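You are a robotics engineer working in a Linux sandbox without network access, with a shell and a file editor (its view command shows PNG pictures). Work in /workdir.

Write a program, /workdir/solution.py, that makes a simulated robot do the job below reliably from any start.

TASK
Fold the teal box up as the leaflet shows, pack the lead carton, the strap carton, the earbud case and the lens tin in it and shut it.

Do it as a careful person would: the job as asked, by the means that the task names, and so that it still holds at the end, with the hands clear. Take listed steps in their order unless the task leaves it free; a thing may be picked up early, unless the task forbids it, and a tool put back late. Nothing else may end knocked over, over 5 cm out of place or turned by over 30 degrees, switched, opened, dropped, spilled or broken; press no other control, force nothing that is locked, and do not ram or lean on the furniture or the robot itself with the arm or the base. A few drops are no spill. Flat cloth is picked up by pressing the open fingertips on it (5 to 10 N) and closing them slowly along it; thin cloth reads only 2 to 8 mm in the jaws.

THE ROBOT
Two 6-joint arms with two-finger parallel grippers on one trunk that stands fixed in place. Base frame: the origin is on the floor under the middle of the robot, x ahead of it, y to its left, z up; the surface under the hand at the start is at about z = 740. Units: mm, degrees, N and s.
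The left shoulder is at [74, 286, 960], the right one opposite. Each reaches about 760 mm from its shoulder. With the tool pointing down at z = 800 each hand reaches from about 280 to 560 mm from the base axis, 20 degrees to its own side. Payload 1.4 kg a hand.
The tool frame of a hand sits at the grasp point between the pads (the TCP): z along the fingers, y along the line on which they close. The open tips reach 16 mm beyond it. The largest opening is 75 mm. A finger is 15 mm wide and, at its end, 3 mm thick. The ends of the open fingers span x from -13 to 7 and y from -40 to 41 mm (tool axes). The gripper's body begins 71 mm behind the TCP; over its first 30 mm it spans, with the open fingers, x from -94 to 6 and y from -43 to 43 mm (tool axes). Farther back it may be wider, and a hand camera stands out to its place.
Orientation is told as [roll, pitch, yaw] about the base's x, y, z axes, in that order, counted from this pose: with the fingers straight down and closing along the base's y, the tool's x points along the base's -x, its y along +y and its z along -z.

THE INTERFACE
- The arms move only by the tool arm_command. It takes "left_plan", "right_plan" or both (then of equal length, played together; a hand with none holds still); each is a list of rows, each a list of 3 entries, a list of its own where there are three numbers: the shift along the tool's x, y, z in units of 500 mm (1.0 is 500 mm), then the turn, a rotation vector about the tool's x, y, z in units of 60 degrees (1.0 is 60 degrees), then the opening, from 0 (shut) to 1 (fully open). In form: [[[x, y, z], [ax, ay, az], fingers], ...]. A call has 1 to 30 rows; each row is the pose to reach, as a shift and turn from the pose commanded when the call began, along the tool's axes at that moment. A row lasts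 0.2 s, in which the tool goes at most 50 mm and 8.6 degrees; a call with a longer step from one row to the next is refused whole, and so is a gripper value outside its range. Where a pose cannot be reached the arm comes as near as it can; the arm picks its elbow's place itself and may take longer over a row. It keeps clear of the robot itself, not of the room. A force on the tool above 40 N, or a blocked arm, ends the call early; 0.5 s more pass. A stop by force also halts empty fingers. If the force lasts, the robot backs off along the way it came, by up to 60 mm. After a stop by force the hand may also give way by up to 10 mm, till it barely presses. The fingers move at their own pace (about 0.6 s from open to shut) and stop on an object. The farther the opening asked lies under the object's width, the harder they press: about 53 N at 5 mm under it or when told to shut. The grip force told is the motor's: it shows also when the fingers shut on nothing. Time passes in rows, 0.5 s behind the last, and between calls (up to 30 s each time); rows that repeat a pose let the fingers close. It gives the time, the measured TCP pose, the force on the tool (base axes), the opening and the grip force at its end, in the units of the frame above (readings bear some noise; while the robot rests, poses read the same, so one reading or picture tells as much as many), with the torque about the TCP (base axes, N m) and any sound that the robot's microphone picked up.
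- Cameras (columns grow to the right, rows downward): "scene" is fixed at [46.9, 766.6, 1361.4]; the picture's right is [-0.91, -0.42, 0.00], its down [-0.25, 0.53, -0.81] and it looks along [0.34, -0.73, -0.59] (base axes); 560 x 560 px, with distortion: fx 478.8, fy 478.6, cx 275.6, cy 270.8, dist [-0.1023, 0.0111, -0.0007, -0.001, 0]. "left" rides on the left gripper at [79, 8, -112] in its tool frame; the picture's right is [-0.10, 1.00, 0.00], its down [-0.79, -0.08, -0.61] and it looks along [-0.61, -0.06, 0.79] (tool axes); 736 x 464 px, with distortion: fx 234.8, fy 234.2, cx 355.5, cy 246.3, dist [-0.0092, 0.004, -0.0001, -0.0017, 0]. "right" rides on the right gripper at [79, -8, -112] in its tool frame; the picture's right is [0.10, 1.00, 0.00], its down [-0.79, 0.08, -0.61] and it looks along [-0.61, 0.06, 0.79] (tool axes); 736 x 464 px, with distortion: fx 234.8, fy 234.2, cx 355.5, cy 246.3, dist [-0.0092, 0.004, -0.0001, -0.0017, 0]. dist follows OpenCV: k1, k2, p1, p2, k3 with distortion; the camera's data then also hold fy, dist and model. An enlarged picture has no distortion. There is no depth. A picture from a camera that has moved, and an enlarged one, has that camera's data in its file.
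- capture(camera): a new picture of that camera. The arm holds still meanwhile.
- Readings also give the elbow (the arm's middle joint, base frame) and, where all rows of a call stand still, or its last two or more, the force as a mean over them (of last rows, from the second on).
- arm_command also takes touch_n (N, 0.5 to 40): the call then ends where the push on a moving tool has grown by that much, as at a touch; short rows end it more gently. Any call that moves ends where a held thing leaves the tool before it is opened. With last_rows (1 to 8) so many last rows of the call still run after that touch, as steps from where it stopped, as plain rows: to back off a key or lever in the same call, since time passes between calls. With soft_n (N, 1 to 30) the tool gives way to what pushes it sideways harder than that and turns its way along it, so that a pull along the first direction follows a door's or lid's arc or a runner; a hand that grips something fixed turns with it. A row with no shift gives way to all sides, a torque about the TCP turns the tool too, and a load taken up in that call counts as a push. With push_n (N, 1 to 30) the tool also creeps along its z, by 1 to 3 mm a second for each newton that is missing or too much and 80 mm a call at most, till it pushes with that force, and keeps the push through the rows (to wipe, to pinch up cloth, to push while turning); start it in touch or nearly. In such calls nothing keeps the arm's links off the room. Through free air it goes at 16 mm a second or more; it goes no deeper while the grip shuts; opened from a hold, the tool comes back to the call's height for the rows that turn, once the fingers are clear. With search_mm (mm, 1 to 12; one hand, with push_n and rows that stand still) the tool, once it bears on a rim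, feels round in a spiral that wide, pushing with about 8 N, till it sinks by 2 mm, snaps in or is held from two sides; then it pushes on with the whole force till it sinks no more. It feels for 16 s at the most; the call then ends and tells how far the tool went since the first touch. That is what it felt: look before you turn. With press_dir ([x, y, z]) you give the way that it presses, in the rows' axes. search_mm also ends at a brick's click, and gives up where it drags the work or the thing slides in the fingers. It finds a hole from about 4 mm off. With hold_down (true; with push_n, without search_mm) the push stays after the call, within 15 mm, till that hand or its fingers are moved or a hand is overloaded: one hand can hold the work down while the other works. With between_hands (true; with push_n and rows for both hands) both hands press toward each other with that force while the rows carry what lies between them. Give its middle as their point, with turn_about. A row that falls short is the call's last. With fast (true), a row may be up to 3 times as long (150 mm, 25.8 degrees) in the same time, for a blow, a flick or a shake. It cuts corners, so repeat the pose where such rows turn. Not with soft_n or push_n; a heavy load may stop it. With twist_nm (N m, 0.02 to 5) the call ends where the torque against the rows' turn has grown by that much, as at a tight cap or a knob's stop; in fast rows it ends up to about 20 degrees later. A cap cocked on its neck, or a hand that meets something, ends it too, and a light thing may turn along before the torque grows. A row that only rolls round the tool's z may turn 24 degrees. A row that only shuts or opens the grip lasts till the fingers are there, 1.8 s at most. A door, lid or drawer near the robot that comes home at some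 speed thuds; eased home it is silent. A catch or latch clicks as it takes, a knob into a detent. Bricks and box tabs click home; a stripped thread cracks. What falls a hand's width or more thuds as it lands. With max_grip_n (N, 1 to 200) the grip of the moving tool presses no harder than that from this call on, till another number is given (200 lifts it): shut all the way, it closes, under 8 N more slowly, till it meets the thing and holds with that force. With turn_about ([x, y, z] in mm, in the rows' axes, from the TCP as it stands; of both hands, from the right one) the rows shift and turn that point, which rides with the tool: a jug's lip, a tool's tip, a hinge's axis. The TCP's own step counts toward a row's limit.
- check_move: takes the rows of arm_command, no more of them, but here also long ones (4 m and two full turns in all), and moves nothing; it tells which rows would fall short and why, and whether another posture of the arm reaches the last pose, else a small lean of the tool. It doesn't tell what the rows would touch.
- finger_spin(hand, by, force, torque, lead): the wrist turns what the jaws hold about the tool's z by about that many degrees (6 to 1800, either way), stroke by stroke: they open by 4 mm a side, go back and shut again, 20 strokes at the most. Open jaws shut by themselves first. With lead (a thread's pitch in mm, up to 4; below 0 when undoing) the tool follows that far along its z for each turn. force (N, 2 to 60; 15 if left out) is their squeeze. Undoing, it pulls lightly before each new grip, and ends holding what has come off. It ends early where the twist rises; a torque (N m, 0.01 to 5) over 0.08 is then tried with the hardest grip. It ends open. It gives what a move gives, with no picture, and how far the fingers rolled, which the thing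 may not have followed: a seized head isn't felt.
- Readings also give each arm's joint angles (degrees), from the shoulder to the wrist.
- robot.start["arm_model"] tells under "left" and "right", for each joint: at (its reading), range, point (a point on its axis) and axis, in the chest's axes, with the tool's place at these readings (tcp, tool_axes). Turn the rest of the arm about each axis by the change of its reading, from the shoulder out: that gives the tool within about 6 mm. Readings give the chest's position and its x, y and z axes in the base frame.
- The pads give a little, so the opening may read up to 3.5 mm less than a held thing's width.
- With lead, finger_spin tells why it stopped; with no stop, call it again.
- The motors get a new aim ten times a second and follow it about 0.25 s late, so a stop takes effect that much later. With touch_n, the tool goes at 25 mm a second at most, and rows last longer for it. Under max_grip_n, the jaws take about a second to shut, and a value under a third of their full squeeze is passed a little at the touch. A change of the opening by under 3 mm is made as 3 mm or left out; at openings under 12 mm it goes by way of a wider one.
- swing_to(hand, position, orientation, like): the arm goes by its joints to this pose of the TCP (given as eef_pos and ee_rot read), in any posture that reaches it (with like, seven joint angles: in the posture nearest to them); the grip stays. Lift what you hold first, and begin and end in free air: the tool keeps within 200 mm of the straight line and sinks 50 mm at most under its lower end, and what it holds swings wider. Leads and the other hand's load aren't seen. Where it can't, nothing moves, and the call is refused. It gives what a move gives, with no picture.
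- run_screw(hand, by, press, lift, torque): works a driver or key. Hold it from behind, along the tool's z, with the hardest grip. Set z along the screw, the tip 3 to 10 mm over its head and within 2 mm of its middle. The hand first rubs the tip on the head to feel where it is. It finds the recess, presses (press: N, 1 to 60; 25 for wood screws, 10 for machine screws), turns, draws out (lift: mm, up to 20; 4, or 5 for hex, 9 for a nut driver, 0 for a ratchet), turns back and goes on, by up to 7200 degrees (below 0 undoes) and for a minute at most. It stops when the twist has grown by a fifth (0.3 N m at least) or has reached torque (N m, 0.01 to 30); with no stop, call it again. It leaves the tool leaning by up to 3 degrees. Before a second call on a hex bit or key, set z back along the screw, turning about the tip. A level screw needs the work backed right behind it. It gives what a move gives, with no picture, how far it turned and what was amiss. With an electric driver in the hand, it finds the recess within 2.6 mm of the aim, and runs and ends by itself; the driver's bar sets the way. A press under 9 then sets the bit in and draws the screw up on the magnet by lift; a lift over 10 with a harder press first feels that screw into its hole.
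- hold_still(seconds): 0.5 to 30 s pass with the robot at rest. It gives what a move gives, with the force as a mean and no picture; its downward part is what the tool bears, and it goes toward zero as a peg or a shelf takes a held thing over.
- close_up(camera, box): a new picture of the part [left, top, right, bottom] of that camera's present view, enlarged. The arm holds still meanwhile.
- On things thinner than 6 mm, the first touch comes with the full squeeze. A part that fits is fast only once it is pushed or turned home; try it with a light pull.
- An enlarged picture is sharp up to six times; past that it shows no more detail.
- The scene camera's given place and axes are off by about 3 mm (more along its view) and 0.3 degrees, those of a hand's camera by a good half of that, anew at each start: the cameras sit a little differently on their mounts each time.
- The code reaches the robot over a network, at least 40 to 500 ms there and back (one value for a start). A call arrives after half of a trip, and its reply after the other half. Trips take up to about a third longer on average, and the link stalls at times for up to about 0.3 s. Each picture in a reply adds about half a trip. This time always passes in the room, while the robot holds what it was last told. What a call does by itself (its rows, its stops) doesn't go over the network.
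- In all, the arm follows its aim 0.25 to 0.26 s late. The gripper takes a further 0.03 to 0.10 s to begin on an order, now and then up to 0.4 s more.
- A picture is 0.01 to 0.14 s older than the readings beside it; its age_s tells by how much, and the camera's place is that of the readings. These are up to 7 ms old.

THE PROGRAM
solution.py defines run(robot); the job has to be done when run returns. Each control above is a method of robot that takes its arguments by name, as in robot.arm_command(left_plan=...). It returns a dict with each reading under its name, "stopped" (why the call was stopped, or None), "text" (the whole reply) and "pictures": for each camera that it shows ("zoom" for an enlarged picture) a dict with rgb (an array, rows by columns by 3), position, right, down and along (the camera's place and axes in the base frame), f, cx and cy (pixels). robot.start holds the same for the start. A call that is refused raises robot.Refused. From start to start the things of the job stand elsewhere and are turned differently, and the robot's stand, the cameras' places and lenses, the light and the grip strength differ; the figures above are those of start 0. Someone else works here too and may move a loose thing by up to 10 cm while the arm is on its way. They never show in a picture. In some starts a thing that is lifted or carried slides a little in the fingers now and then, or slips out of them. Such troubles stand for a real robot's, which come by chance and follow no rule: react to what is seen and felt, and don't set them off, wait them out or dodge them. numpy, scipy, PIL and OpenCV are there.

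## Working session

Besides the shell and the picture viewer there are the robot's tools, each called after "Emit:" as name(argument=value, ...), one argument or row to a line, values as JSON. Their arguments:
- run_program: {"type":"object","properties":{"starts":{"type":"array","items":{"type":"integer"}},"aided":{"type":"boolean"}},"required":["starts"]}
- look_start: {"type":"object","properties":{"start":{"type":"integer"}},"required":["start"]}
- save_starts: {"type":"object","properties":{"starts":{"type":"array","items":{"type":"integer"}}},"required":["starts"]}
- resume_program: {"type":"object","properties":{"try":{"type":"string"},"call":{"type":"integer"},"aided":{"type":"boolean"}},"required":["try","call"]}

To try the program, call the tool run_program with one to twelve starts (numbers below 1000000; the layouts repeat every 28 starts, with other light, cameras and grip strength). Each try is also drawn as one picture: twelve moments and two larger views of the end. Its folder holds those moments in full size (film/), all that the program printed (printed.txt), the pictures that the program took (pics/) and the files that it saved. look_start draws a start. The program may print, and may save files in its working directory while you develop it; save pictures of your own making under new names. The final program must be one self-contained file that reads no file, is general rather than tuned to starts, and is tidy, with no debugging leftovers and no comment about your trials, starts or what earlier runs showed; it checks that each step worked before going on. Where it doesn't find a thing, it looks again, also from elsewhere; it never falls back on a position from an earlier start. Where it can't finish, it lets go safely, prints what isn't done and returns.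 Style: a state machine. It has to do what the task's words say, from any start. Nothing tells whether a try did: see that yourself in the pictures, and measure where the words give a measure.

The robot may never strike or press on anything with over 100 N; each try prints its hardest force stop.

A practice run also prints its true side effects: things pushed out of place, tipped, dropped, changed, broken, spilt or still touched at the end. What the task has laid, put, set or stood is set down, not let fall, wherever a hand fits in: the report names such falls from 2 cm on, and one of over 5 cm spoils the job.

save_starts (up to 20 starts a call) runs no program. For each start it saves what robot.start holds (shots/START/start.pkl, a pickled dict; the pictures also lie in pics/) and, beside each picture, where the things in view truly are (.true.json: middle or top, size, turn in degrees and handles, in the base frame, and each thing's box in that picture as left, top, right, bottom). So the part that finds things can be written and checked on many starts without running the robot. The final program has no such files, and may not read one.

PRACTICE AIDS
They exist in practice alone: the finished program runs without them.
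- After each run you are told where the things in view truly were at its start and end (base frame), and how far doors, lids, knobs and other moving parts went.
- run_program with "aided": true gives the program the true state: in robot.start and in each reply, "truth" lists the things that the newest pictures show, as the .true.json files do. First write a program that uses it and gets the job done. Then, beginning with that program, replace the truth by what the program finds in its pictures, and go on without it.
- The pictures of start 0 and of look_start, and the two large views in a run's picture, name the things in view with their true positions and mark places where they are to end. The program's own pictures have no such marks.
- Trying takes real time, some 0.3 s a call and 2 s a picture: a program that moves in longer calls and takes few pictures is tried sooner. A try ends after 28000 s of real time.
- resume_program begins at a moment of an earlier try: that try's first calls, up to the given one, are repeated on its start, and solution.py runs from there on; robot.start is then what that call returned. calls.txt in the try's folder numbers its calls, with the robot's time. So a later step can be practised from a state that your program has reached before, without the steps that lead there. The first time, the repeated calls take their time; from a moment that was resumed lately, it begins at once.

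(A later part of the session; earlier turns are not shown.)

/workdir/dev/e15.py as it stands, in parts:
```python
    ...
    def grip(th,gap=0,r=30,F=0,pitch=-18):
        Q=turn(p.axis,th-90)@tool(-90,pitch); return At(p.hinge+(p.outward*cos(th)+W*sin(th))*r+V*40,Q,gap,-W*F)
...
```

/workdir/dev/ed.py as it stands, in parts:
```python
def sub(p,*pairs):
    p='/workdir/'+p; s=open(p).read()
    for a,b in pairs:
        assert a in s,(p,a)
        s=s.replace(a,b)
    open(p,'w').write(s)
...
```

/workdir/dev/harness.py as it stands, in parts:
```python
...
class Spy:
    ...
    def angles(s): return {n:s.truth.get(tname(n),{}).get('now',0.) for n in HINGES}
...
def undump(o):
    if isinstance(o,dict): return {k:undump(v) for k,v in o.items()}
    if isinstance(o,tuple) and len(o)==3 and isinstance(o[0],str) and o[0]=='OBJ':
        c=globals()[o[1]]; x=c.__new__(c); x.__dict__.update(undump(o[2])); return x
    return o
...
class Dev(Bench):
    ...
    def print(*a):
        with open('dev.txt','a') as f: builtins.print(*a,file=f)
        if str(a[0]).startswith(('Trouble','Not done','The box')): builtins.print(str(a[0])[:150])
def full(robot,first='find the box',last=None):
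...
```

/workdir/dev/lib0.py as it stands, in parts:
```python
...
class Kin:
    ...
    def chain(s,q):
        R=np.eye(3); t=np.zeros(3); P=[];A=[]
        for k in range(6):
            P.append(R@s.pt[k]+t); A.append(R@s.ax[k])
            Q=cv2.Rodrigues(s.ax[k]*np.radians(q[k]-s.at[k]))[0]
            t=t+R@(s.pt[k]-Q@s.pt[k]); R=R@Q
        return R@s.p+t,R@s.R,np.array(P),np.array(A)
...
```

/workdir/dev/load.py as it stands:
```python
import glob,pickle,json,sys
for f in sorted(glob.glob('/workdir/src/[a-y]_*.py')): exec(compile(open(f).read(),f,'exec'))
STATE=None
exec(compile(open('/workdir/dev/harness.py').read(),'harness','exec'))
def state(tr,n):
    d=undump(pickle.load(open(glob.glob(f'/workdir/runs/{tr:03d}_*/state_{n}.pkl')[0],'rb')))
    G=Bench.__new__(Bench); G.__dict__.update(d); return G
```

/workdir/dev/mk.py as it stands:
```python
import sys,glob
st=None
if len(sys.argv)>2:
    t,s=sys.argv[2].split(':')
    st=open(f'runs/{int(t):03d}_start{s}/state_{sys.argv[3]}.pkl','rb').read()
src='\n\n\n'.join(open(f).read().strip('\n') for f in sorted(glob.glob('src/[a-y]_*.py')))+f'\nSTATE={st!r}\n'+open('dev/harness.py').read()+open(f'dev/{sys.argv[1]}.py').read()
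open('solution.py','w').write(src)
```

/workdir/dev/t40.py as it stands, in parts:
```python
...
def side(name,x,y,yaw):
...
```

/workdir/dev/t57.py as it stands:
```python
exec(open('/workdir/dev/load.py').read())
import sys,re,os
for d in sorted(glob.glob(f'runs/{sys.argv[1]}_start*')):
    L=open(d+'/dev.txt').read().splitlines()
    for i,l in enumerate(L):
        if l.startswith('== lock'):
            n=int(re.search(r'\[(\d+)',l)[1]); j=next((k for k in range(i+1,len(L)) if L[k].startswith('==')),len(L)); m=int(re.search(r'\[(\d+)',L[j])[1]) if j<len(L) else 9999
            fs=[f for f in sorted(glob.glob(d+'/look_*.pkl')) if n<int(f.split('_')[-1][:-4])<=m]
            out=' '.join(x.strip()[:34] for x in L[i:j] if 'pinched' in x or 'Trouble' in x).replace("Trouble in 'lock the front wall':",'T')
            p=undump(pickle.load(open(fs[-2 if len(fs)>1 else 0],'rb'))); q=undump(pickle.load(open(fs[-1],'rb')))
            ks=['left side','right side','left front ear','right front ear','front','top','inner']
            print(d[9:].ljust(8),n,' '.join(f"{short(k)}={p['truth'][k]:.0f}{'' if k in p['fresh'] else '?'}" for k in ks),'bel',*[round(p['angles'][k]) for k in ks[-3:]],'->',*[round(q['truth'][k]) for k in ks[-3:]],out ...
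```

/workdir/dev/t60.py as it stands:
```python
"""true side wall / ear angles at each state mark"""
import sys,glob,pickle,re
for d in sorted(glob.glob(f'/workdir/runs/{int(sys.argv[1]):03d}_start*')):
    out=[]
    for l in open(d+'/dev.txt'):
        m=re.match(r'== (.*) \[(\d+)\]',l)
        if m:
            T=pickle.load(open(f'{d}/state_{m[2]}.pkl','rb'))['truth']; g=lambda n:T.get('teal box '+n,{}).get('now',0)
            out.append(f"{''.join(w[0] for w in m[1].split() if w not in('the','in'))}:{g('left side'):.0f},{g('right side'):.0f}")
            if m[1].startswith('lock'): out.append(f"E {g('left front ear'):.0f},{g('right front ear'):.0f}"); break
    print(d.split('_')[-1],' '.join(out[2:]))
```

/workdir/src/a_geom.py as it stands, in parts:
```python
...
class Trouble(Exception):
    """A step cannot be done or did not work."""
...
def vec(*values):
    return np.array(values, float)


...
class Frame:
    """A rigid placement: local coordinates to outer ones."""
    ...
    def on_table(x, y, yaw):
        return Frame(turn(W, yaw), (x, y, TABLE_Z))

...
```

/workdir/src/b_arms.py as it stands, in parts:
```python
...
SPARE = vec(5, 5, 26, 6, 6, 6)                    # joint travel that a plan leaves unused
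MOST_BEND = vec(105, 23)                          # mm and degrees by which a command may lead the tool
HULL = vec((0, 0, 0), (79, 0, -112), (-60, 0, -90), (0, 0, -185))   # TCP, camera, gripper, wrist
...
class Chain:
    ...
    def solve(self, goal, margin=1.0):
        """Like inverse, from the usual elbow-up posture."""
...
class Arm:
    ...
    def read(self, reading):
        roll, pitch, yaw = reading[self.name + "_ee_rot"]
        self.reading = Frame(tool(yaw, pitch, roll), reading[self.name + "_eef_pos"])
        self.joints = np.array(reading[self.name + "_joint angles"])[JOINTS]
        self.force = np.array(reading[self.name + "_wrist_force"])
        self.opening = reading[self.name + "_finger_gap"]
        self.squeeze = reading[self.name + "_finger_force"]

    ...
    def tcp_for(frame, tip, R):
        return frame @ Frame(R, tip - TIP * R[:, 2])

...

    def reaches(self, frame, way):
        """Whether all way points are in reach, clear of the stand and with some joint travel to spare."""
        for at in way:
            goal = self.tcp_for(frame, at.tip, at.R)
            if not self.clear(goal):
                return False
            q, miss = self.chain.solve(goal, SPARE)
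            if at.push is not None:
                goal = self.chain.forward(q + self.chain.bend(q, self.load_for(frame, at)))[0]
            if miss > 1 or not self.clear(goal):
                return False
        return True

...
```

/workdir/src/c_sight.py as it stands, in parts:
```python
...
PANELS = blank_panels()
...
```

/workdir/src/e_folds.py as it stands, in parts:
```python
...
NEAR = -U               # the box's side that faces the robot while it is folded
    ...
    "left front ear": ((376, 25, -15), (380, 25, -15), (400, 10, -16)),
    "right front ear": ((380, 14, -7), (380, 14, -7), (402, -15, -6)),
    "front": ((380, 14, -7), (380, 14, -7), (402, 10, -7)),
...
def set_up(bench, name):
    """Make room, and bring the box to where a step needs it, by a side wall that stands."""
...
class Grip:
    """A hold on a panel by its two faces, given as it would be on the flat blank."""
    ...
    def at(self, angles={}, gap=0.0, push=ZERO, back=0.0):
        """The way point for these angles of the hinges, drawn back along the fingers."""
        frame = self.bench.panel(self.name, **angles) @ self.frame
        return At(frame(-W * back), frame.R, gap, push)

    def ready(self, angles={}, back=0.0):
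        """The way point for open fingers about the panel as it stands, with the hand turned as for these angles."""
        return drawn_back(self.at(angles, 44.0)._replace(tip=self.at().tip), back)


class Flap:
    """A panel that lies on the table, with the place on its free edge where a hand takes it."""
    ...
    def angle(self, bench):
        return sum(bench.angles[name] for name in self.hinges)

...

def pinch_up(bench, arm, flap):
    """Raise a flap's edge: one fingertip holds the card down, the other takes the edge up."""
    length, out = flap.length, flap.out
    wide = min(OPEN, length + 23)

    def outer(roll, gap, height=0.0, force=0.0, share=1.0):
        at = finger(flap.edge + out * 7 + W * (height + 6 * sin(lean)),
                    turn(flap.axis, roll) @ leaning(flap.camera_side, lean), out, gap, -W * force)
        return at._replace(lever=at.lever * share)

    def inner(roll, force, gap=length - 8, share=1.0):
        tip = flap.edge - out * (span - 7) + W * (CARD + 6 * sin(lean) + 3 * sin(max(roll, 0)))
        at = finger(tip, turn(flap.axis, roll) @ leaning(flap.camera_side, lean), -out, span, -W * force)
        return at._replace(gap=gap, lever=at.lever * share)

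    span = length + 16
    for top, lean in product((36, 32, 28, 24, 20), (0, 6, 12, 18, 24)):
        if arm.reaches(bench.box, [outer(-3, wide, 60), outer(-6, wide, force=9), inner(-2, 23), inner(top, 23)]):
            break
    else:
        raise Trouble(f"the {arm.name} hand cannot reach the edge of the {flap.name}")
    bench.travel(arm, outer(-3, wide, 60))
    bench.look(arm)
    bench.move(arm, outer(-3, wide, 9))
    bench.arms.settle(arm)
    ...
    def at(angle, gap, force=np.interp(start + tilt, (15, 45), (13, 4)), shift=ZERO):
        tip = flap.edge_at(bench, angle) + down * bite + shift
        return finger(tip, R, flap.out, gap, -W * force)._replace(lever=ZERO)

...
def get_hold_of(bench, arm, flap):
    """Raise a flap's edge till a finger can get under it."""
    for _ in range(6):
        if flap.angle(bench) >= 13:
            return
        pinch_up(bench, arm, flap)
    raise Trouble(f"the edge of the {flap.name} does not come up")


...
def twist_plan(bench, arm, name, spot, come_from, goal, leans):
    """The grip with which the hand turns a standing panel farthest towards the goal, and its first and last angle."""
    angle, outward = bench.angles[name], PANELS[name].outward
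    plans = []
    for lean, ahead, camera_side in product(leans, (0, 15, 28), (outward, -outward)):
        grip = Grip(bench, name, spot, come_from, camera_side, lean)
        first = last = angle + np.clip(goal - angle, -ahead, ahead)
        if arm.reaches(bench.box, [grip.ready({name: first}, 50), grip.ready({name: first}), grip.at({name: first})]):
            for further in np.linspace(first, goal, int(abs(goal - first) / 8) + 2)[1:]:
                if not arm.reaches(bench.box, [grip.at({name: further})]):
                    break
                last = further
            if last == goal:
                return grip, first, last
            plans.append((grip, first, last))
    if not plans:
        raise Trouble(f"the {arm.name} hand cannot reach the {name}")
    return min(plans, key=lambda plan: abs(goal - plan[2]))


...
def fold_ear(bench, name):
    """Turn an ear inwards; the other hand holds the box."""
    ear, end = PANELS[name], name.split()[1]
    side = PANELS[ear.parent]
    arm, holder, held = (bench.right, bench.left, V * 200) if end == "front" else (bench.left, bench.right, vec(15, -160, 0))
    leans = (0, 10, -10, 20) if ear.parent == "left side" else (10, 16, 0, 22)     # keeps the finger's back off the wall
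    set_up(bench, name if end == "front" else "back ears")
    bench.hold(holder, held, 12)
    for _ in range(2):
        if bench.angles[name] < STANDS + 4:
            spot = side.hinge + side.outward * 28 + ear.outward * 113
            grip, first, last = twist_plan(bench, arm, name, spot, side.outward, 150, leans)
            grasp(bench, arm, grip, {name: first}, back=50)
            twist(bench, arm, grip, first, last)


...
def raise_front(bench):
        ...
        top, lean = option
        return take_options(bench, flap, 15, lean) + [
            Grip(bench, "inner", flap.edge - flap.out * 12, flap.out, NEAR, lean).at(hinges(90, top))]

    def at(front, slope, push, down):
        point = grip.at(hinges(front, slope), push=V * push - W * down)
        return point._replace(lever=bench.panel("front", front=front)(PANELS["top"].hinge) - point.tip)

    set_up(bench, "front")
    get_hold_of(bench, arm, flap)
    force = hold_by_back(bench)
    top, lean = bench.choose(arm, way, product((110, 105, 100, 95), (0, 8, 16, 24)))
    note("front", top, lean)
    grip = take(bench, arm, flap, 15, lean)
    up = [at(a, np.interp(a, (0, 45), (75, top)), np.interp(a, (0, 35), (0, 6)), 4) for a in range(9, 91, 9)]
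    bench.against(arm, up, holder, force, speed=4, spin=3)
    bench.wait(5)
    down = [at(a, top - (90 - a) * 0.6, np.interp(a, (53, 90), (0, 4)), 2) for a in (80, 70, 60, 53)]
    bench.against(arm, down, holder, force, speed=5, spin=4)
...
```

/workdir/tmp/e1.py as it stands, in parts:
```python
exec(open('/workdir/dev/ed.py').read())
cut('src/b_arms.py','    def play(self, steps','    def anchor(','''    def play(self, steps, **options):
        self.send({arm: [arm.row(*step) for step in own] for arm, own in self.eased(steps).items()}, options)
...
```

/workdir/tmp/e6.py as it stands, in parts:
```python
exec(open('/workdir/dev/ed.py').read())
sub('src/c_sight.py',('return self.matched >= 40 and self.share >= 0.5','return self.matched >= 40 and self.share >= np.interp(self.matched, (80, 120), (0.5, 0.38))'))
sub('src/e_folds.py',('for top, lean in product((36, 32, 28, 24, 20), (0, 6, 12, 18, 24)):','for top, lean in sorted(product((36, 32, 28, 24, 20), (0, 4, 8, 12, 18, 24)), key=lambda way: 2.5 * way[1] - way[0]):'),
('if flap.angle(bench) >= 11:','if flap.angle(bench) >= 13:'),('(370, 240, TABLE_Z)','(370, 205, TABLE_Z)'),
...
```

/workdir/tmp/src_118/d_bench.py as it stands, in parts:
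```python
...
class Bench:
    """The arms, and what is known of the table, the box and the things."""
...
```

Emit:
resume_program(
  try="118_start16",
  call=511,
  aided=true,
)

```text
start 16: the program ran to its end; ended at 1438 s after 44 calls; force stops 0; side effects: order box roll is still touched; order box right front ear is still touched; picture: runs/119_start16/film.png
truly, at the start (base frame, mm): teal box middle [389.0, 210.0, 742.0], turned 11.0 degrees; lead carton middle [424.0, -203.0, 750.0], turned 160.0 degrees; teal box inside top [389.0, 212.0, 743.0], turned 11.0 degrees; strap carton middle [587.0, 56.0, 748.0], turned -97.0 degrees; earbud case middle [383.0, -83.0, 750.0], turned 99.0 degrees; lens tin middle [317.0, -201.0, 749.0], turned -45.0 degrees; teal box left side middle [268.0, 186.0, 742.0], turned to -0.0 degrees (shut 90.0, open 0.0); teal box left front ear middle [289.0, 85.0, 742.0], turned to -0.0 degrees (shut 90.0, open 0.0); teal box front wall middle [409.0, 109.0, 742.0], turned to 0.0 degrees (shut 90.0, open 0.0); teal box wall top middle [415.0, 79.0, 742.0], turned to -0.0 degrees (shut 90.0, open 0.0); teal box left back ear middle [248.0, 286.0, 742.0], turned to -0.0 degrees (shut 90.0, open 0.0); teal box inner wall middle [421.0, 50.0, 742.0], turned to 0.0 degrees (shut 90.0, open 0.0); teal box back wall middle [369.0, 311.0, 742.0], turned to -0.1 degrees (shut 90.0, open 0.0); teal box right side middle [510.0, 234.0, 742.0], turned to -0.0 degrees (shut 90.0, open 0.0); teal box right front ear middle [530.0, 133.0, 742.0], turned to -0.0 degrees (shut 90.0, open 0.0); teal box left lid wing middle [239.0, 388.0, 741.0], turned to 0.0 degrees (shut 90.0, open 0.0)
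truly, at the end (base frame, mm): teal box middle [361.0, 17.0, 741.0], turned -7.0 degrees; lead carton middle [356.0, -246.0, 750.0], turned 179.0 degrees; teal box inside top [361.0, 19.0, 743.0], turned -7.0 degrees; strap carton middle [363.0, -318.0, 748.0], turned 179.0 degrees; earbud case middle [296.0, -318.0, 750.0], turned -2.0 degrees; lens tin middle [287.0, -247.0, 749.0], turned 29.0 degrees; teal box inner wall middle [340.0, -143.0, 747.0], turned to 11.4 degrees (shut 90.0, open 0.0); teal box wall top middle [344.0, -115.0, 741.0], turned to -0.2 degrees (shut 90.0, open 0.0); teal box front wall middle [348.0, -85.0, 741.0], turned to -0.0 degrees (shut 90.0, open 0.0); teal box left front ear middle [282.0, -48.0, 771.0], turned to 87.7 degrees (shut 90.0, open 0.0); teal box right front ear middle [417.0, -64.0, 767.0], turned to 89.9 degrees (shut 90.0, open 0.0); teal box left side middle [263.0, 30.0, 768.0], turned to 84.0 degrees (shut 90.0, open 0.0); teal box right side middle [456.0, 5.0, 768.0], turned to 92.0 degrees (shut 90.0, open 0.0); teal box left back ear middle [301.0, 100.0, 771.0], turned to 87.0 degrees (shut 90.0, open 0.0); teal box right back ear middle [437.0, 86.0, 767.0], turned to 81.4 degrees (shut 90.0, open 0.0); teal box back wall middle [374.0, 120.0, 742.0], turned to -0.0 degrees (shut 90.0, open 0.0)
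truly, parts that move: teal box left side turns from 90 (shut) to 0 (open) degrees: -0 at the start, -0 to 153.3 on the way, 84 at the end; teal box left front ear turns from 90 (shut) to 0 (open) degrees: -0 at the start, -45.3 to 149.5 on the way, 87.7 at the end; teal box front wall turns from 90 (shut) to 0 (open) degrees: 0 at the start, -0.9 to 0.9 on the way, -0 at the end; teal box wall top turns from 90 (shut) to 0 (open) degrees: -0 at the start, -0.2 to 13.8 on the way, -0.2 at the end; teal box left back ear turns from 90 (shut) to 0 (open) degrees: -0 at the start, -45.6 to 148.9 on the way, 87 at the end; teal box inner wall turns from 90 (shut) to 0 (open) degrees: 0 at the start, 0 to 21.9 on the way, 11.4 at the end; teal box back wall turns from 90 (shut) to 0 (open) degrees: -0.1 at the start, -3.3 to 1.4 on the way, -0 at the end; teal box right side turns from 90 (shut) to 0 (open) degrees: -0 at the start, -0 to 150.5 on the way, 92 at the end
     seen lead 0.97 stra 0.82 earb 0.73
     seen stra 0.93 lens 0.87 lens 0.86 earb 0.79 earb 0.75 lead 0.74 stra 0.71 stra 0.61
[531] S 0.83 [378  27] -6 err [3. 7.] 1  | off 
     squeeze 36 6 10.1 9.9 [-0.5 -2.5 20.5]
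    r tip [  -2.2 -156.5    6.4] err [-2.2  3.8 -1.4] F [-1.4 -1.4 21.2] gap 67.9
[544] roll front=-0 top=5 inner=5 RS=85 RFE=79 [360  16 742] -7.0 
    r tip [  -2.4 -155.    11.2] err [-2.4  3.7 -1. ] F [-2.  -1.8 21.8] gap 67.1
[546] roll front=-0 top=10 inner=10 RS=85 RFE=79 [360  16 741] -7.0 
    r tip [  -2.7 -155.8   15.2] err [-2.7  1.3 -1.3] F [-0.2 -1.2 22.1] gap 60.8
[548] roll front=-0 top=14 inner=14 RS=85 RFE=79 [360  16 742] -7.0 
    r tip [  -3.5 -157.3   17.6] err [-3.5 -1.6 -3.2] F [-0.4 -2.1 19.2] gap 53.0
[550] roll front=-0 top=12 inner=22 RS=86 RFE=84 [360  16 741] -7.0 
    r tip [  -4.6 -156.3   20.3] err [-4.6 -2.2 -4.8] F [-1.7 -2.5 16.8] gap 48.4
[554] roll front=0 top=-0 inner=11 RS=92 RFE=90 [361  17 741] -7.0 
[555]  front=-0 top=-0 inner=11 RS=92 RFE=90 [361  17 741] -7.0 
x
```

```bash
cd /workdir; cat dev/pics.py | head -20; python3 dev/pics.py 119 16 548 555
```

```text
"""python3 dev/pics.py run start first last [step] : contact sheet of the program's own pictures"""
import sys,glob,cv2,numpy as np,os
d=f'/workdir/runs/{int(sys.argv[1]):03d}_start{sys.argv[2]}/pics/'; fs=sorted(f for f in os.listdir(d) if f.endswith('png') and not f.startswith('000'))
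fs=[f for f in fs if int(sys.argv[3])<=int(f.split('_')[0])<=int(sys.argv[4])][::int(sys.argv[5]) if len(sys.argv)>5 else 1]
H=int(os.environ.get('H',390)); ims=[]
for f in fs[:12]:
    im=((cv2.imread(d+f)/255.)**.8*255).astype(np.uint8); im=cv2.resize(im,(int(im.shape[1]*H/im.shape[0]),H),interpolation=cv2.INTER_AREA); cv2.putText(im,f,(4,16),0,.55,(0,255,255),2); ims.append(im)
rows=[[]]
for im in ims:
    if sum(i.shape[1] for i in rows[-1])+im.shape[1]>1600: rows.append([])
    rows[-1].append(im)
rows=[np.hstack(r) for r in rows]; W=max(r.shape[1] for r in rows)
cv2.imwrite('/workdir/tmp/a.png',np.vstack([np.pad(r,((0,0),(0,W-r.shape[1]),(0,0))) for r in rows])); print(len(fs))Traceback (most recent call last):
  File "/workdir/dev/pics.py", line 12, in <module>
    rows=[np.hstack(r) for r in rows]; W=max(r.shape[1] for r in rows)
          ~~~~~~~~~^^^
    return _nx.concatenate(arrs, 1, dtype=dtype, casting=casting)
           ~~~~~~~~~~~~~~~^^^^^^^^^^^^^^^^^^^^^^^^^^^^^^^^^^^^^^^
ValueError: need at least one array to concatenate
```

```bash
cd /workdir; ls runs/119_start16/pics | grep png | tail -8; H=520 python3 dev/pics.py 119 16 36 44
```

```text
591_zoom.png
594_right.png
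604_zoom.png
606_zoom.png
608_zoom.png
610_zoom.png
614_zoom.png
615_right.pngTraceback (most recent call last):
  File "/workdir/dev/pics.py", line 12, in <module>
    rows=[np.hstack(r) for r in rows]; W=max(r.shape[1] for r in rows)
          ~~~~~~~~~^^^
    return _nx.concatenate(arrs, 1, dtype=dtype, casting=casting)
           ~~~~~~~~~~~~~~~^^^^^^^^^^^^^^^^^^^^^^^^^^^^^^^^^^^^^^^
ValueError: need at least one array to concatenate
```

```bash
cd /workdir; H=520 python3 dev/pics.py 119 16 608 615
```

```text
4
```

View /workdir/tmp/a.png

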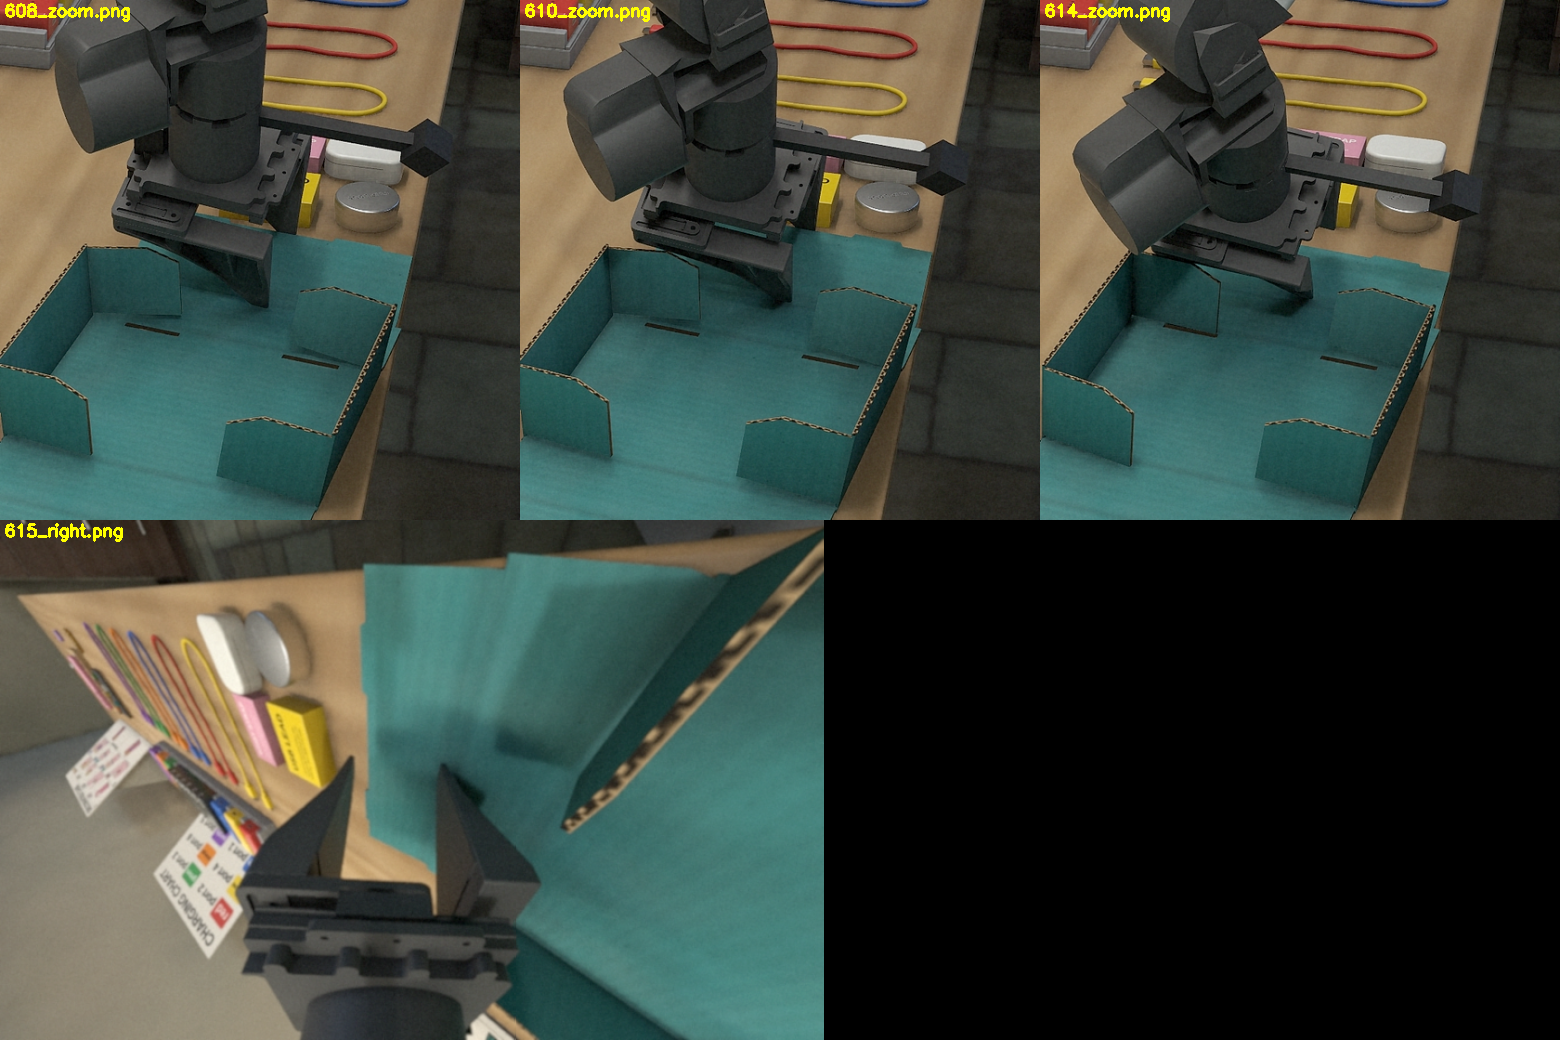

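```bash
cd /workdir; python3 - <<'EOF'
exec(open('/workdir/dev/ed.py').read())
sub('src/e_folds.py',('''    set_up(bench, "front")
    get_hold_of(bench, arm, flap)
''','''    set_up(bench, "front")
    get_hold_of(bench, arm, Flap(flap.hinges, flap.edge + NEAR * 22, NEAR))     # the finger's back passes between the ears
'''))
EOF
cat > dev/e60.py <<'EOF'
def run(robot): full(robot,None,'lock the front wall')
EOF
grep "== turn the far back" runs/118_start{25,3}/dev.txt; python3 dev/mk.py e60 118:25 $(grep "== turn the far back" runs/118_start25/dev.txt | head -1 | sed 's/.*\[\([0-9]*\)\].*/\1/')
```

```text
runs/118_start25/dev.txt:== turn the far back ear in [207] t=576
runs/118_start3/dev.txt:== turn the far back ear in [277] t=736
```

Emit:
resume_program(
  try="118_start25",
  call=207,
  aided=true,
)

```text
start 25: the program ran to its end; ended at 1368 s after 300 calls; force stops 0; side effects: none; picture: runs/120_start25/film.png
truly, at the start (base frame, mm): teal box middle [491.0, 51.0, 741.0], turned 2.0 degrees; lead carton middle [540.0, -238.0, 750.0], turned -154.0 degrees; teal box inside top [491.0, 53.0, 743.0], turned 2.0 degrees; strap carton middle [730.0, -163.0, 748.0], turned -172.0 degrees; earbud case middle [435.0, -252.0, 750.0], turned -78.0 degrees; lens tin middle [680.0, -246.0, 749.0], turned -39.0 degrees; teal box left side middle [368.0, 47.0, 741.0], turned to 0.0 degrees (shut 90.0, open 0.0); teal box left back ear middle [364.0, 150.0, 741.0], turned to 0.0 degrees (shut 90.0, open 0.0); teal box left front ear middle [371.0, -55.0, 741.0], turned to -0.0 degrees (shut 90.0, open 0.0); teal box left lid wing middle [372.0, 252.0, 741.0], turned to 0.0 degrees (shut 90.0, open 0.0); teal box inner wall middle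 [496.0, -112.0, 741.0], turned to -0.0 degrees (shut 90.0, open 0.0); teal box back wall middle [487.0, 154.0, 741.0], turned to -0.0 degrees (shut 90.0, open 0.0); teal box wall top middle [495.0, -82.0, 741.0], turned to -0.0 degrees (shut 90.0, open 0.0); teal box front wall middle [494.0, -52.0, 741.0], turned to -0.0 degrees (shut 90.0, open 0.0); teal box lid middle [484.0, 252.0, 741.0], turned to 0.0 degrees (shut 90.0, open 0.0); teal box right side middle [614.0, 55.0, 741.0], turned to 0.0 degrees (shut 90.0, open 0.0)
truly, at the end (base frame, mm): teal box middle [408.0, 9.0, 742.0], turned -5.0 degrees; lead carton middle [540.0, -238.0, 750.0], turned -154.0 degrees; teal box inside top [409.0, 11.0, 743.0], turned -5.0 degrees; strap carton middle [730.0, -163.0, 748.0], turned -172.0 degrees; earbud case middle [435.0, -252.0, 750.0], turned -78.0 degrees; lens tin middle [680.0, -246.0, 749.0], turned -39.0 degrees
truly, parts that move: teal box left side turns from 90 (shut) to 0 (open) degrees: 0 at the start, 0 to 161.7 on the way, 91.3 at the end; teal box left back ear turns from 90 (shut) to 0 (open) degrees: 0 at the start, -75.2 to 150.1 on the way, 87.6 at the end; teal box left front ear turns from 90 (shut) to 0 (open) degrees: -0 at the start, -74.9 to 149.9 on the way, 89.6 at the end; teal box left lid wing turns from 90 (shut) to 0 (open) degrees: 0 at the start, 0 to 0.3 on the way, 0.2 at the end; teal box inner wall turns from 90 (shut) to 0 (open) degrees: -0 at the start, -1.1 to 123 on the way, 92.7 at the end; teal box back wall turns from 90 (shut) to 0 (open) degrees: -0 at the start, -7.2 to 2.1 on the way, -0 at the end; teal box wall top turns from 90 (shut) to 0 (open) degrees: -0 at the start, -0.2 to 88.1 on the way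, 86.5 at the end; teal box front wall turns from 90 (shut) to 0 (open) degrees: -0 at the start, -4.7 to 90.6 on the way, 89.5 at the end
Trouble in 'lock the front wall': the inner wall has not come in over the ears.
Trouble in 'lock the front wall': the inner wall has not come in over the ears.
The box is folded, packed and shut.
```

```bash
cd /workdir; cut -c1-150 runs/120_start25/dev.txt | grep -v "seen \|sight\|\] S "; python3 dev/t60.py 120; python3 dev/t57.py 120; cat > dev/e61.py <<'EOF'
def run(robot): full(robot,None)
EOF
python3 dev/mk.py e61 118:17 752
```

```text
== turn the far back ear in [207] t=0
     right back ear -7.3 150.0 -10.0
     twisted 2.1 0.0
[236] V 219 0.91 RBE=90/87 | off 
== turn the near front ear in [237] t=656
     left front ear -10.8 88.8 10.0
     twisted 2.4 1.0
     left front ear 51.9 150.0 0.0
     twisted 2.0 0.0
[291] V 293 0.94 LFE=88/88 | off 
== turn the far front ear in [292] t=789
     right front ear -2.4 134.8 -22.0
     twisted 2.1 -0.2
     right front ear 93.8 136.0 -22.0
     twisted 2.1 -0.4
[346] V 210 0.97 RFE=81/81 | off 
== fold the front wall [347] t=914
     squeeze 36 0 13.6 9.2 [-1.8 -0.7 22.4]
     rolled -7.1 0.1 [-3.2 -0.5 20.7]
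[365] r 172 0.76 inner=-2 | true inner=-1
     squeeze 36 0 11.5 9.7 [-0.6 -2.2 22.5]
     rolled -4.6 12.5 [-1.5 -2.8 21.2]
[383] r 175 0.80 inner=13 | true inner=10
     front 110 16
     taken 13.3 2.0 58.0 [ 0.5 -1.1  2.1]
[410] V 338 0.88 front=41/46 inner=39/30 top=8/7 | off 
== lock the front wall [411] t=1081
     pinched 0.0 0
Trouble in 'lock the front wall': the inner wall has not come in over the ears.
[439] V 368 0.89 front=51/52 inner=38/50 top=19/7 | off top=-11
== lock the front wall [440] t=1167
     pinched 15.4 0
Trouble in 'lock the front wall': the inner wall has not come in over the ears.
[471] V 326 0.95 front=52/52 inner=66/68 top=19/18 | off 
== lock the front wall [472] t=1260
     pinched 8.2 0
     press 14 [-60.1 -76.2  19.2] [ 0.5 -0.9 18.4] 12.5 0
     press 20 [-61.  -76.1  15.9] [-1.3 -1.  22.8] 12.5 2
[506] V 281 0.90 front=91/90 inner=100/93 top=83/86 | off 
The box is folded, packed and shut.
== end [507] t=1368
start25 tffe:91,84 ffw:92,82 lfw:92,76 E 88,81
start25  411 LS=92? RS=76? LFE=88 RFE=81? front=46 top=7 inner=30 bel 41 8 39 -> 52 7 50 pinched 0.0 0 T 
start25  440 LS=92? RS=81? LFE=88 RFE=81? front=52 top=7 inner=50 bel 51 19 38 -> 52 18 68 pinched 15.4 0 T 
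start25  472 LS=92 RS=85? LFE=88 RFE=83? front=52 top=18 inner=68 bel 52 19 66 -> 90 86 93 pinched 8.2 0
```

Emit:
resume_program(
  try="118_start17",
  call=752,
  aided=true,
)

```text
start 17: the program ran to its end; ended at 2039 s after 40 calls; force stops 0; side effects: none; picture: runs/121_start17/film.png
truly, at the start (base frame, mm): teal box middle [465.0, 149.0, 741.0], turned 31.0 degrees; lead carton middle [382.0, -224.0, 750.0], turned -108.0 degrees; teal box inside top [464.0, 151.0, 743.0], turned 31.0 degrees; strap carton middle [477.0, -112.0, 748.0], turned 139.0 degrees; earbud case middle [574.0, -110.0, 750.0], turned 10.0 degrees; lens tin middle [650.0, -168.0, 749.0], turned -102.0 degrees; teal box left back ear middle [307.0, 175.0, 741.0], turned to 0.0 degrees (shut 90.0, open 0.0); teal box left side middle [359.0, 86.0, 741.0], turned to 0.0 degrees (shut 90.0, open 0.0); teal box left lid wing middle [264.0, 268.0, 741.0], turned to 0.0 degrees (shut 90.0, open 0.0); teal box left front ear middle [411.0, -2.0, 741.0], turned to -0.0 degrees (shut 90.0, open 0.0); teal box back wall middle [412.0, 238.0, 741.0], turned to -0.0 degrees (shut 90.0, open 0.0); teal box lid middle [362.0, 322.0, 741.0], turned to -0.0 degrees (shut 90.0, open 0.0); teal box front wall middle [517.0, 60.0, 741.0], turned to -0.0 degrees (shut 90.0, open 0.0); teal box wall top middle [533.0, 35.0, 741.0], turned to -0.0 degrees (shut 90.0, open 0.0); teal box inner wall middle [548.0, 9.0, 741.0], turned to -0.0 degrees (shut 90.0, open 0.0); teal box right back ear middle [518.0, 300.0, 741.0], turned to 0.0 degrees (shut 90.0, open 0.0)
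truly, at the end (base frame, mm): teal box middle [437.0, -35.0, 741.0], turned 2.0 degrees; lead carton middle [484.0, -61.0, 753.0], turned -178.0 degrees; teal box inside top [437.0, -33.0, 743.0], turned 2.0 degrees; strap carton middle [398.0, -66.0, 751.0], turned -178.0 degrees
truly, parts that move: teal box left back ear turns from 90 (shut) to 0 (open) degrees: 0 at the start, -31.8 to 149 on the way, 89.5 at the end; teal box left side turns from 90 (shut) to 0 (open) degrees: 0 at the start, 0 to 149.5 on the way, 89.7 at the end; teal box left lid wing turns from 90 (shut) to 0 (open) degrees: 0 at the start, 0 to 150.6 on the way, 88.6 at the end; teal box left front ear turns from 90 (shut) to 0 (open) degrees: -0 at the start, -31.5 to 149.3 on the way, 89.6 at the end; teal box back wall turns from 90 (shut) to 0 (open) degrees: -0 at the start, -2.1 to 90.5 on the way, 87.7 at the end; teal box lid turns from 90 (shut) to 0 (open) degrees: -0 at the start, -0.5 to 94.9 on the way, 94.9 at the end; teal box front wall turns from 90 (shut) to 0 (open) degrees: -0 at the start, -1.9 to 90.6 on the way, 89.5 at the end; teal box wall top turns from 90 (shut) to 0 (open) degrees: -0 at the start, -0.2 to 87.4 on the way, 85.3 at the end
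The box is folded, packed and shut.
```

```bash
cd /workdir; cut -c1-150 runs/121_start17/dev.txt | grep -v "seen \|sight"
```

```text
== shut the lid [752] t=0
[766] r 168 0.95 lid=54 flap=59 | true lid=53 flap=58
[772] r 139 0.87 lid=62 flap=63 | true lid=60 flap=58
[778] r 125 0.94 lid=84 flap=86 | true lid=84 flap=92
[788] S 0.64 [426 -52] 1 err [ 6. -3.] -1 back=90 lid=92 flap=32 LW=88 RW=92 | off 
[791] V 338 0.94 back=83/88 lid=97/95 flap=84/85 LW=88/89 RW=92/89 | off 
The box is folded, packed and shut.
== end [792] t=2039
```

```bash
cd /workdir; grep "\] S " runs/120_start25/dev.txt | cut -c1-100 | head -8; cat > dev/t65.py <<'EOF'
exec(open('/workdir/dev/load.py').read())
d=undump(pickle.load(open('runs/120_start25/state_347.pkl','rb'))); G=Bench.__new__(Bench); G.__dict__.update(d)
print(G.box.t,G.box.yaw,G.edge,G.right.chain.offsets)
def reach(arm,name,lean,pose,out=113,h=28):
    G.box=pose; ear=PANELS[name]; side=PANELS[ear.parent]; G.angles[name]=-15
    g=Grip(G,name,side.hinge+side.outward*h+ear.outward*out,side.outward,ear.outward,lean)
    first=None
    for ahead in (0,15,28):
        f=-15+ahead
        if arm.reaches(G.box,[g.ready({name:f},50),g.ready({name:f}),g.at({name:f})]): first=f; break
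    if first is None: return -1
    last=first
    for a in range(20,171,5):
        if not arm.reaches(G.box,[g.at({name:a})]): break
        last=a
    return last
for p in [(*G.box.t[:2],G.box.yaw),(402,-15,-6),(410,-10,-6),(402,-15,-12),(410,-10,-12),(402,-35,-9),(412,-30,-9),(402,-50,-10),(412,-45,-7),(412,-45,-13)]: print(np.round(p),[reach(G.right,'right front ear',l,Frame.on_table(*p)) for l in (0,6,10,16,22)])
EOF
OMP_NUM_THREADS=1 python3 dev/t65.py
```

```text
[233] S 0.91 [391 131] -3 err [-1.  7.] -2 RBE=88 | off 
[253] S 0.89 [395  19] -15 err [-1.  7.] -2  | off 
[288] S 0.89 [399  17] -13 err [-0.  7.] -2 LFE=88 | off 
[307] S 0.92 [394   0] -6 err [-1.  7.] -2  | off 
[343] S 0.90 [395   0] -6 err [-1.  8.] -2 RFE=81 | off 
[407] S 0.97 [395   0] -6 err [-1.  7.] -2 front=45 inner=31 | off 
[436] S 0.98 [394   0] -7 err [-0.  8.] -2 front=46 inner=44 | off 
[468] S 0.93 [394   0] -6 err [-0.  8.] -1 front=46 inner=73 | off 
[395.1  -0.  740. ] -5.831221271399486 331 [-2.3 -1.1  2.8  2.1 -0.9  1.7]
[395.  -0.  -6.] [-1, -1, -1, 130, 135]
[402 -15  -6] [-1, -1, -1, 135, 135]
[410 -10  -6] [-1, -1, -1, -1, 130]
[402 -15 -12] [-1, -1, 145, 140, 140]
[410 -10 -12] [-1, -1, -1, 135, 135]
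[402 -35  -9] [-1, -1, 150, 145, 145]
[412 -30  -9] [-1, -1, -1, 135, 135]
[402 -50 -10] [-1, 170, 160, 155, 150]
[412 -45  -7] [-1, -1, -1, 140, 140]
[412 -45 -13] [-1, -1, 150, 145, 145]
```

```bash
cd /workdir; cat >> dev/t65.py <<'EOF'
print(G.right.chain.points[0],G.right.chain.points[1])
name='right front ear'; ear=PANELS[name]; side=PANELS[ear.parent]
G.box=Frame.on_table(395,0,-6)
for lean in (0,10,20):
    g=Grip(G,name,side.hinge+side.outward*28+ear.outward*113,side.outward,ear.outward,lean)
    for a,b in ((0,50),(0,0),(90,0),(150,0)):
        at=g.at({name:a},back=b); q,m=G.right.chain.solve(G.right.tcp_for(G.box,at.tip,at.R),0); print(lean,a,b,q.round(),round(m))
import json
for s in (0,3,6,9,14,17,25): print(s,pickle.load(open(f'shots/{s}/start.pkl','rb'))['chest position'],end=' ')
EOF
OMP_NUM_THREADS=1 python3 dev/t65.py | tail -14
```

```text
[  60.  -300.1  919.2] [  79.4 -295.1  960.1]
0 0 50 [ 28.  65.  37.  79.  88. -60.] 0
0 0 0 [ 28.  65.  48.  68.  87. -60.] 0
0 90 0 [28. 66. 47. 69. 88. 30.] 0
0 150 0 [27. 65. 50. 67. 88. 89.] 0
10 0 50 [ 24.  56.  55.  67.  79. -64.] 0
10 0 0 [ 25.  58.  61.  58.  79. -62.] 0
10 90 0 [30. 54. 68. 51. 93. 32.] 0
10 150 0 [31. 65. 47. 70. 97. 93.] 0
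20 0 50 [ 19.  49.  67.  58.  70. -67.] 0
20 0 0 [ 22.  53.  70.  49.  70. -65.] 0
20 90 0 [32. 46. 83. 36. 99. 33.] 0
20 150 0 [ 35.  68.  42.  74. 107.  97.] 0
0 [0.1, -0.0, 960.0] 3 [0.0, 0.2, 960.0] 6 [0.1, 0.0, 960.1] 9 [-0.0, 0.0, 959.9] 14 [0.0, -0.0, 960.1] 17 [0.1, 0.0, 959.9] 25 [0.1, -0.1, 960.1] 
```

```bash
cd /workdir; python3 - <<'EOF'
exec(open('/workdir/dev/ed.py').read())
sub('src/e_folds.py',('def pinch_up(bench, arm, flap):','def pinch_up(bench, arm, flap, steepest):'),
('product((36, 32, 28, 24, 20), (0, 6, 12, 18, 24))','product(range(steepest, 19, -4), (0, 6, 12, 18, 24))'),
('''    for _ in range(6):
        if flap.angle(bench) >= 13:
            return
        pinch_up(bench, arm, flap)
    raise Trouble(f"the edge of the {flap.name} does not come up")
''','''    for steepest in (36, 36, 28, 32, 28, 36):
        if flap.angle(bench) < 13:
            pinch_up(bench, arm, flap, steepest)
    if flap.angle(bench) < 10:
        raise Trouble(f"the edge of the {flap.name} does not come up")
'''),
('''    for lean, ahead, camera_side in product(leans, (0, 15, 28), (outward, -outward)):''','''    for spare, lean, ahead, camera_side in product((SPARE, STRETCHED), leans, (0, 15, 28), (outward, -outward)):'''),
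('grip.ready({name: first}), grip.at({name: first})]):','grip.ready({name: first}), grip.at({name: first})], spare):'),
('[grip.at({name: further})]):','[grip.at({name: further})], spare):'),
('side.outward, 150, leans)','side.outward, 152, leans)'),
('(402, -15, -6))','(398, -20, -10))'))
sub('src/b_arms.py',('MOST_BEND = ','STRETCHED = vec(5, 5, 12, 4, 6, 5)                # the least of it, for a hand that does not push\nMOST_BEND = '),
('def reaches(self, frame, way):','def reaches(self, frame, way, spare=SPARE):'),('self.chain.solve(goal, SPARE)','self.chain.solve(goal, spare)'))
EOF
grep -n "pinch_up\|reaches" dev/dry.py | head; OMP_NUM_THREADS=1 python3 dev/dry.py 25 14 6 10 2>&1 | grep -E "ear [-0-9]|ok|FAIL|squeeze" | cut -c1-150 | sed 's/  */ /g; s/\[.*\]//' | tr '\n' ';'
```

```text
74:        c=[(k,arm) for k,at in enumerate(STATES[state].views) for arm in (G.right,G.left) if arm.reaches(G.box,[at])]
 squeeze 28 18 -8.0 0.1 ; squeeze 36 6 -8.0 0.1 ; left back ear -20 152.0 0.0; right back ear -20 152.0 -10.0; left front ear 8 91.4 10.0; left front ear 53.5 152.0 0.0; right front ear -20 152.0 -10.0; squeeze 36 0 -8.0 0.1 ;25 ok edge 346 -450 1509 earb10 TFSW:2l FFEI:2r CTBW:1r lead14 RAKE-stra0(29, -90, 0.0) stra8 earb8 ; squeeze 36 12 -8.0 0.1 ; squeeze 36 6 -8.0 0.1 ; left back ear -20 152.0 0.0; right back ear -20 152.0 -10.0; left front ear 8 91.4 10.0; left front ear 53.5 152.0 0.0; right front ear -20 152.0 -10.0; squeeze 36 0 -8.0 0.0 ;14 ok edge 351 -450 1544 lead10 lens0 TFSW:2l FFEI:2r lead8 RAKE-stra0(52, 0, 20.0) RAKE-earb; squeeze 36 24 -8.0 0.1 ; squeeze 36 6 -8.0 0.1 ; left back ear -20 152.0 0.0; right back ear -20 152.0 -10.0; left front ear 8 91.4 10.0; left front ear 53.5 152.0 0.0; right front ear -20 152.0 -10.0; squeeze 36 0 -8.0 0.0 ;6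 ok edge 353 -450 1465 stra10 earb10 TFSW:2l FFEI:2r lead14 stra8 earb8 lens28 lens14; squeeze 36 18 -8.0 0.0 ; squeeze 36 0 -8.0 0.0 ; left back ear -20 152.0 0.0; right back ear -20 152.0 -10.0; left front ear 8 91.4 0.0; left front ear 53.5 152.0 0.0; right front ear -20 152.0 -10.0; squeeze 36 0 -8.0 0.1 ;10 ok edge 302 -415 1443 lead10 RAKE-earb0(60, 0, 20.0) earb10 FFEI:2r FTFW:1r LTFW:1r CTBW:1r lead8 stra8 earb8 lens14;
```

```bash
cd /workdir; export OMP_NUM_THREADS=1 OPENBLAS_NUM_THREADS=1; time python3 dev/ev.py 118 VL "ear|side"
```

```text
L LBE n=12 -1±1 b0 | L LFE n=12 2±1 b0 | L LS n=25 1±2 b0 | L RBE n=12 -2±4 b1 | L RFE n=12 2±1 b0 | L RS n=24 1±2 b0 | V LBE n=29 1±2 b0 | V LFE n=38 0±1 b0 | V LS n=17 -1±1 b0 | V LW n=20 -0±1 b0 | V RBE n=24 -0±4 b0 | V RFE n=24 -0±0 b0 | V RS n=12 2±0 b0 | V back n=20 -0±3 b0 | V front n=20 -1±1 b0 | V lid n=20 1±4 b0
118:23:589V NG 97 0.29; 118:23:593V NG 81 0.22; 118:25:155L RBE=-16/-1
157 pictures 3 bad; cpu 4.99 16.3
real	6m43.703s
user	13m8.326s
sys	0m0.783s
```

```bash
cd /workdir; python3 dev/mk.py full; cp -r src tmp/src_122
```

```text
(no output)
```

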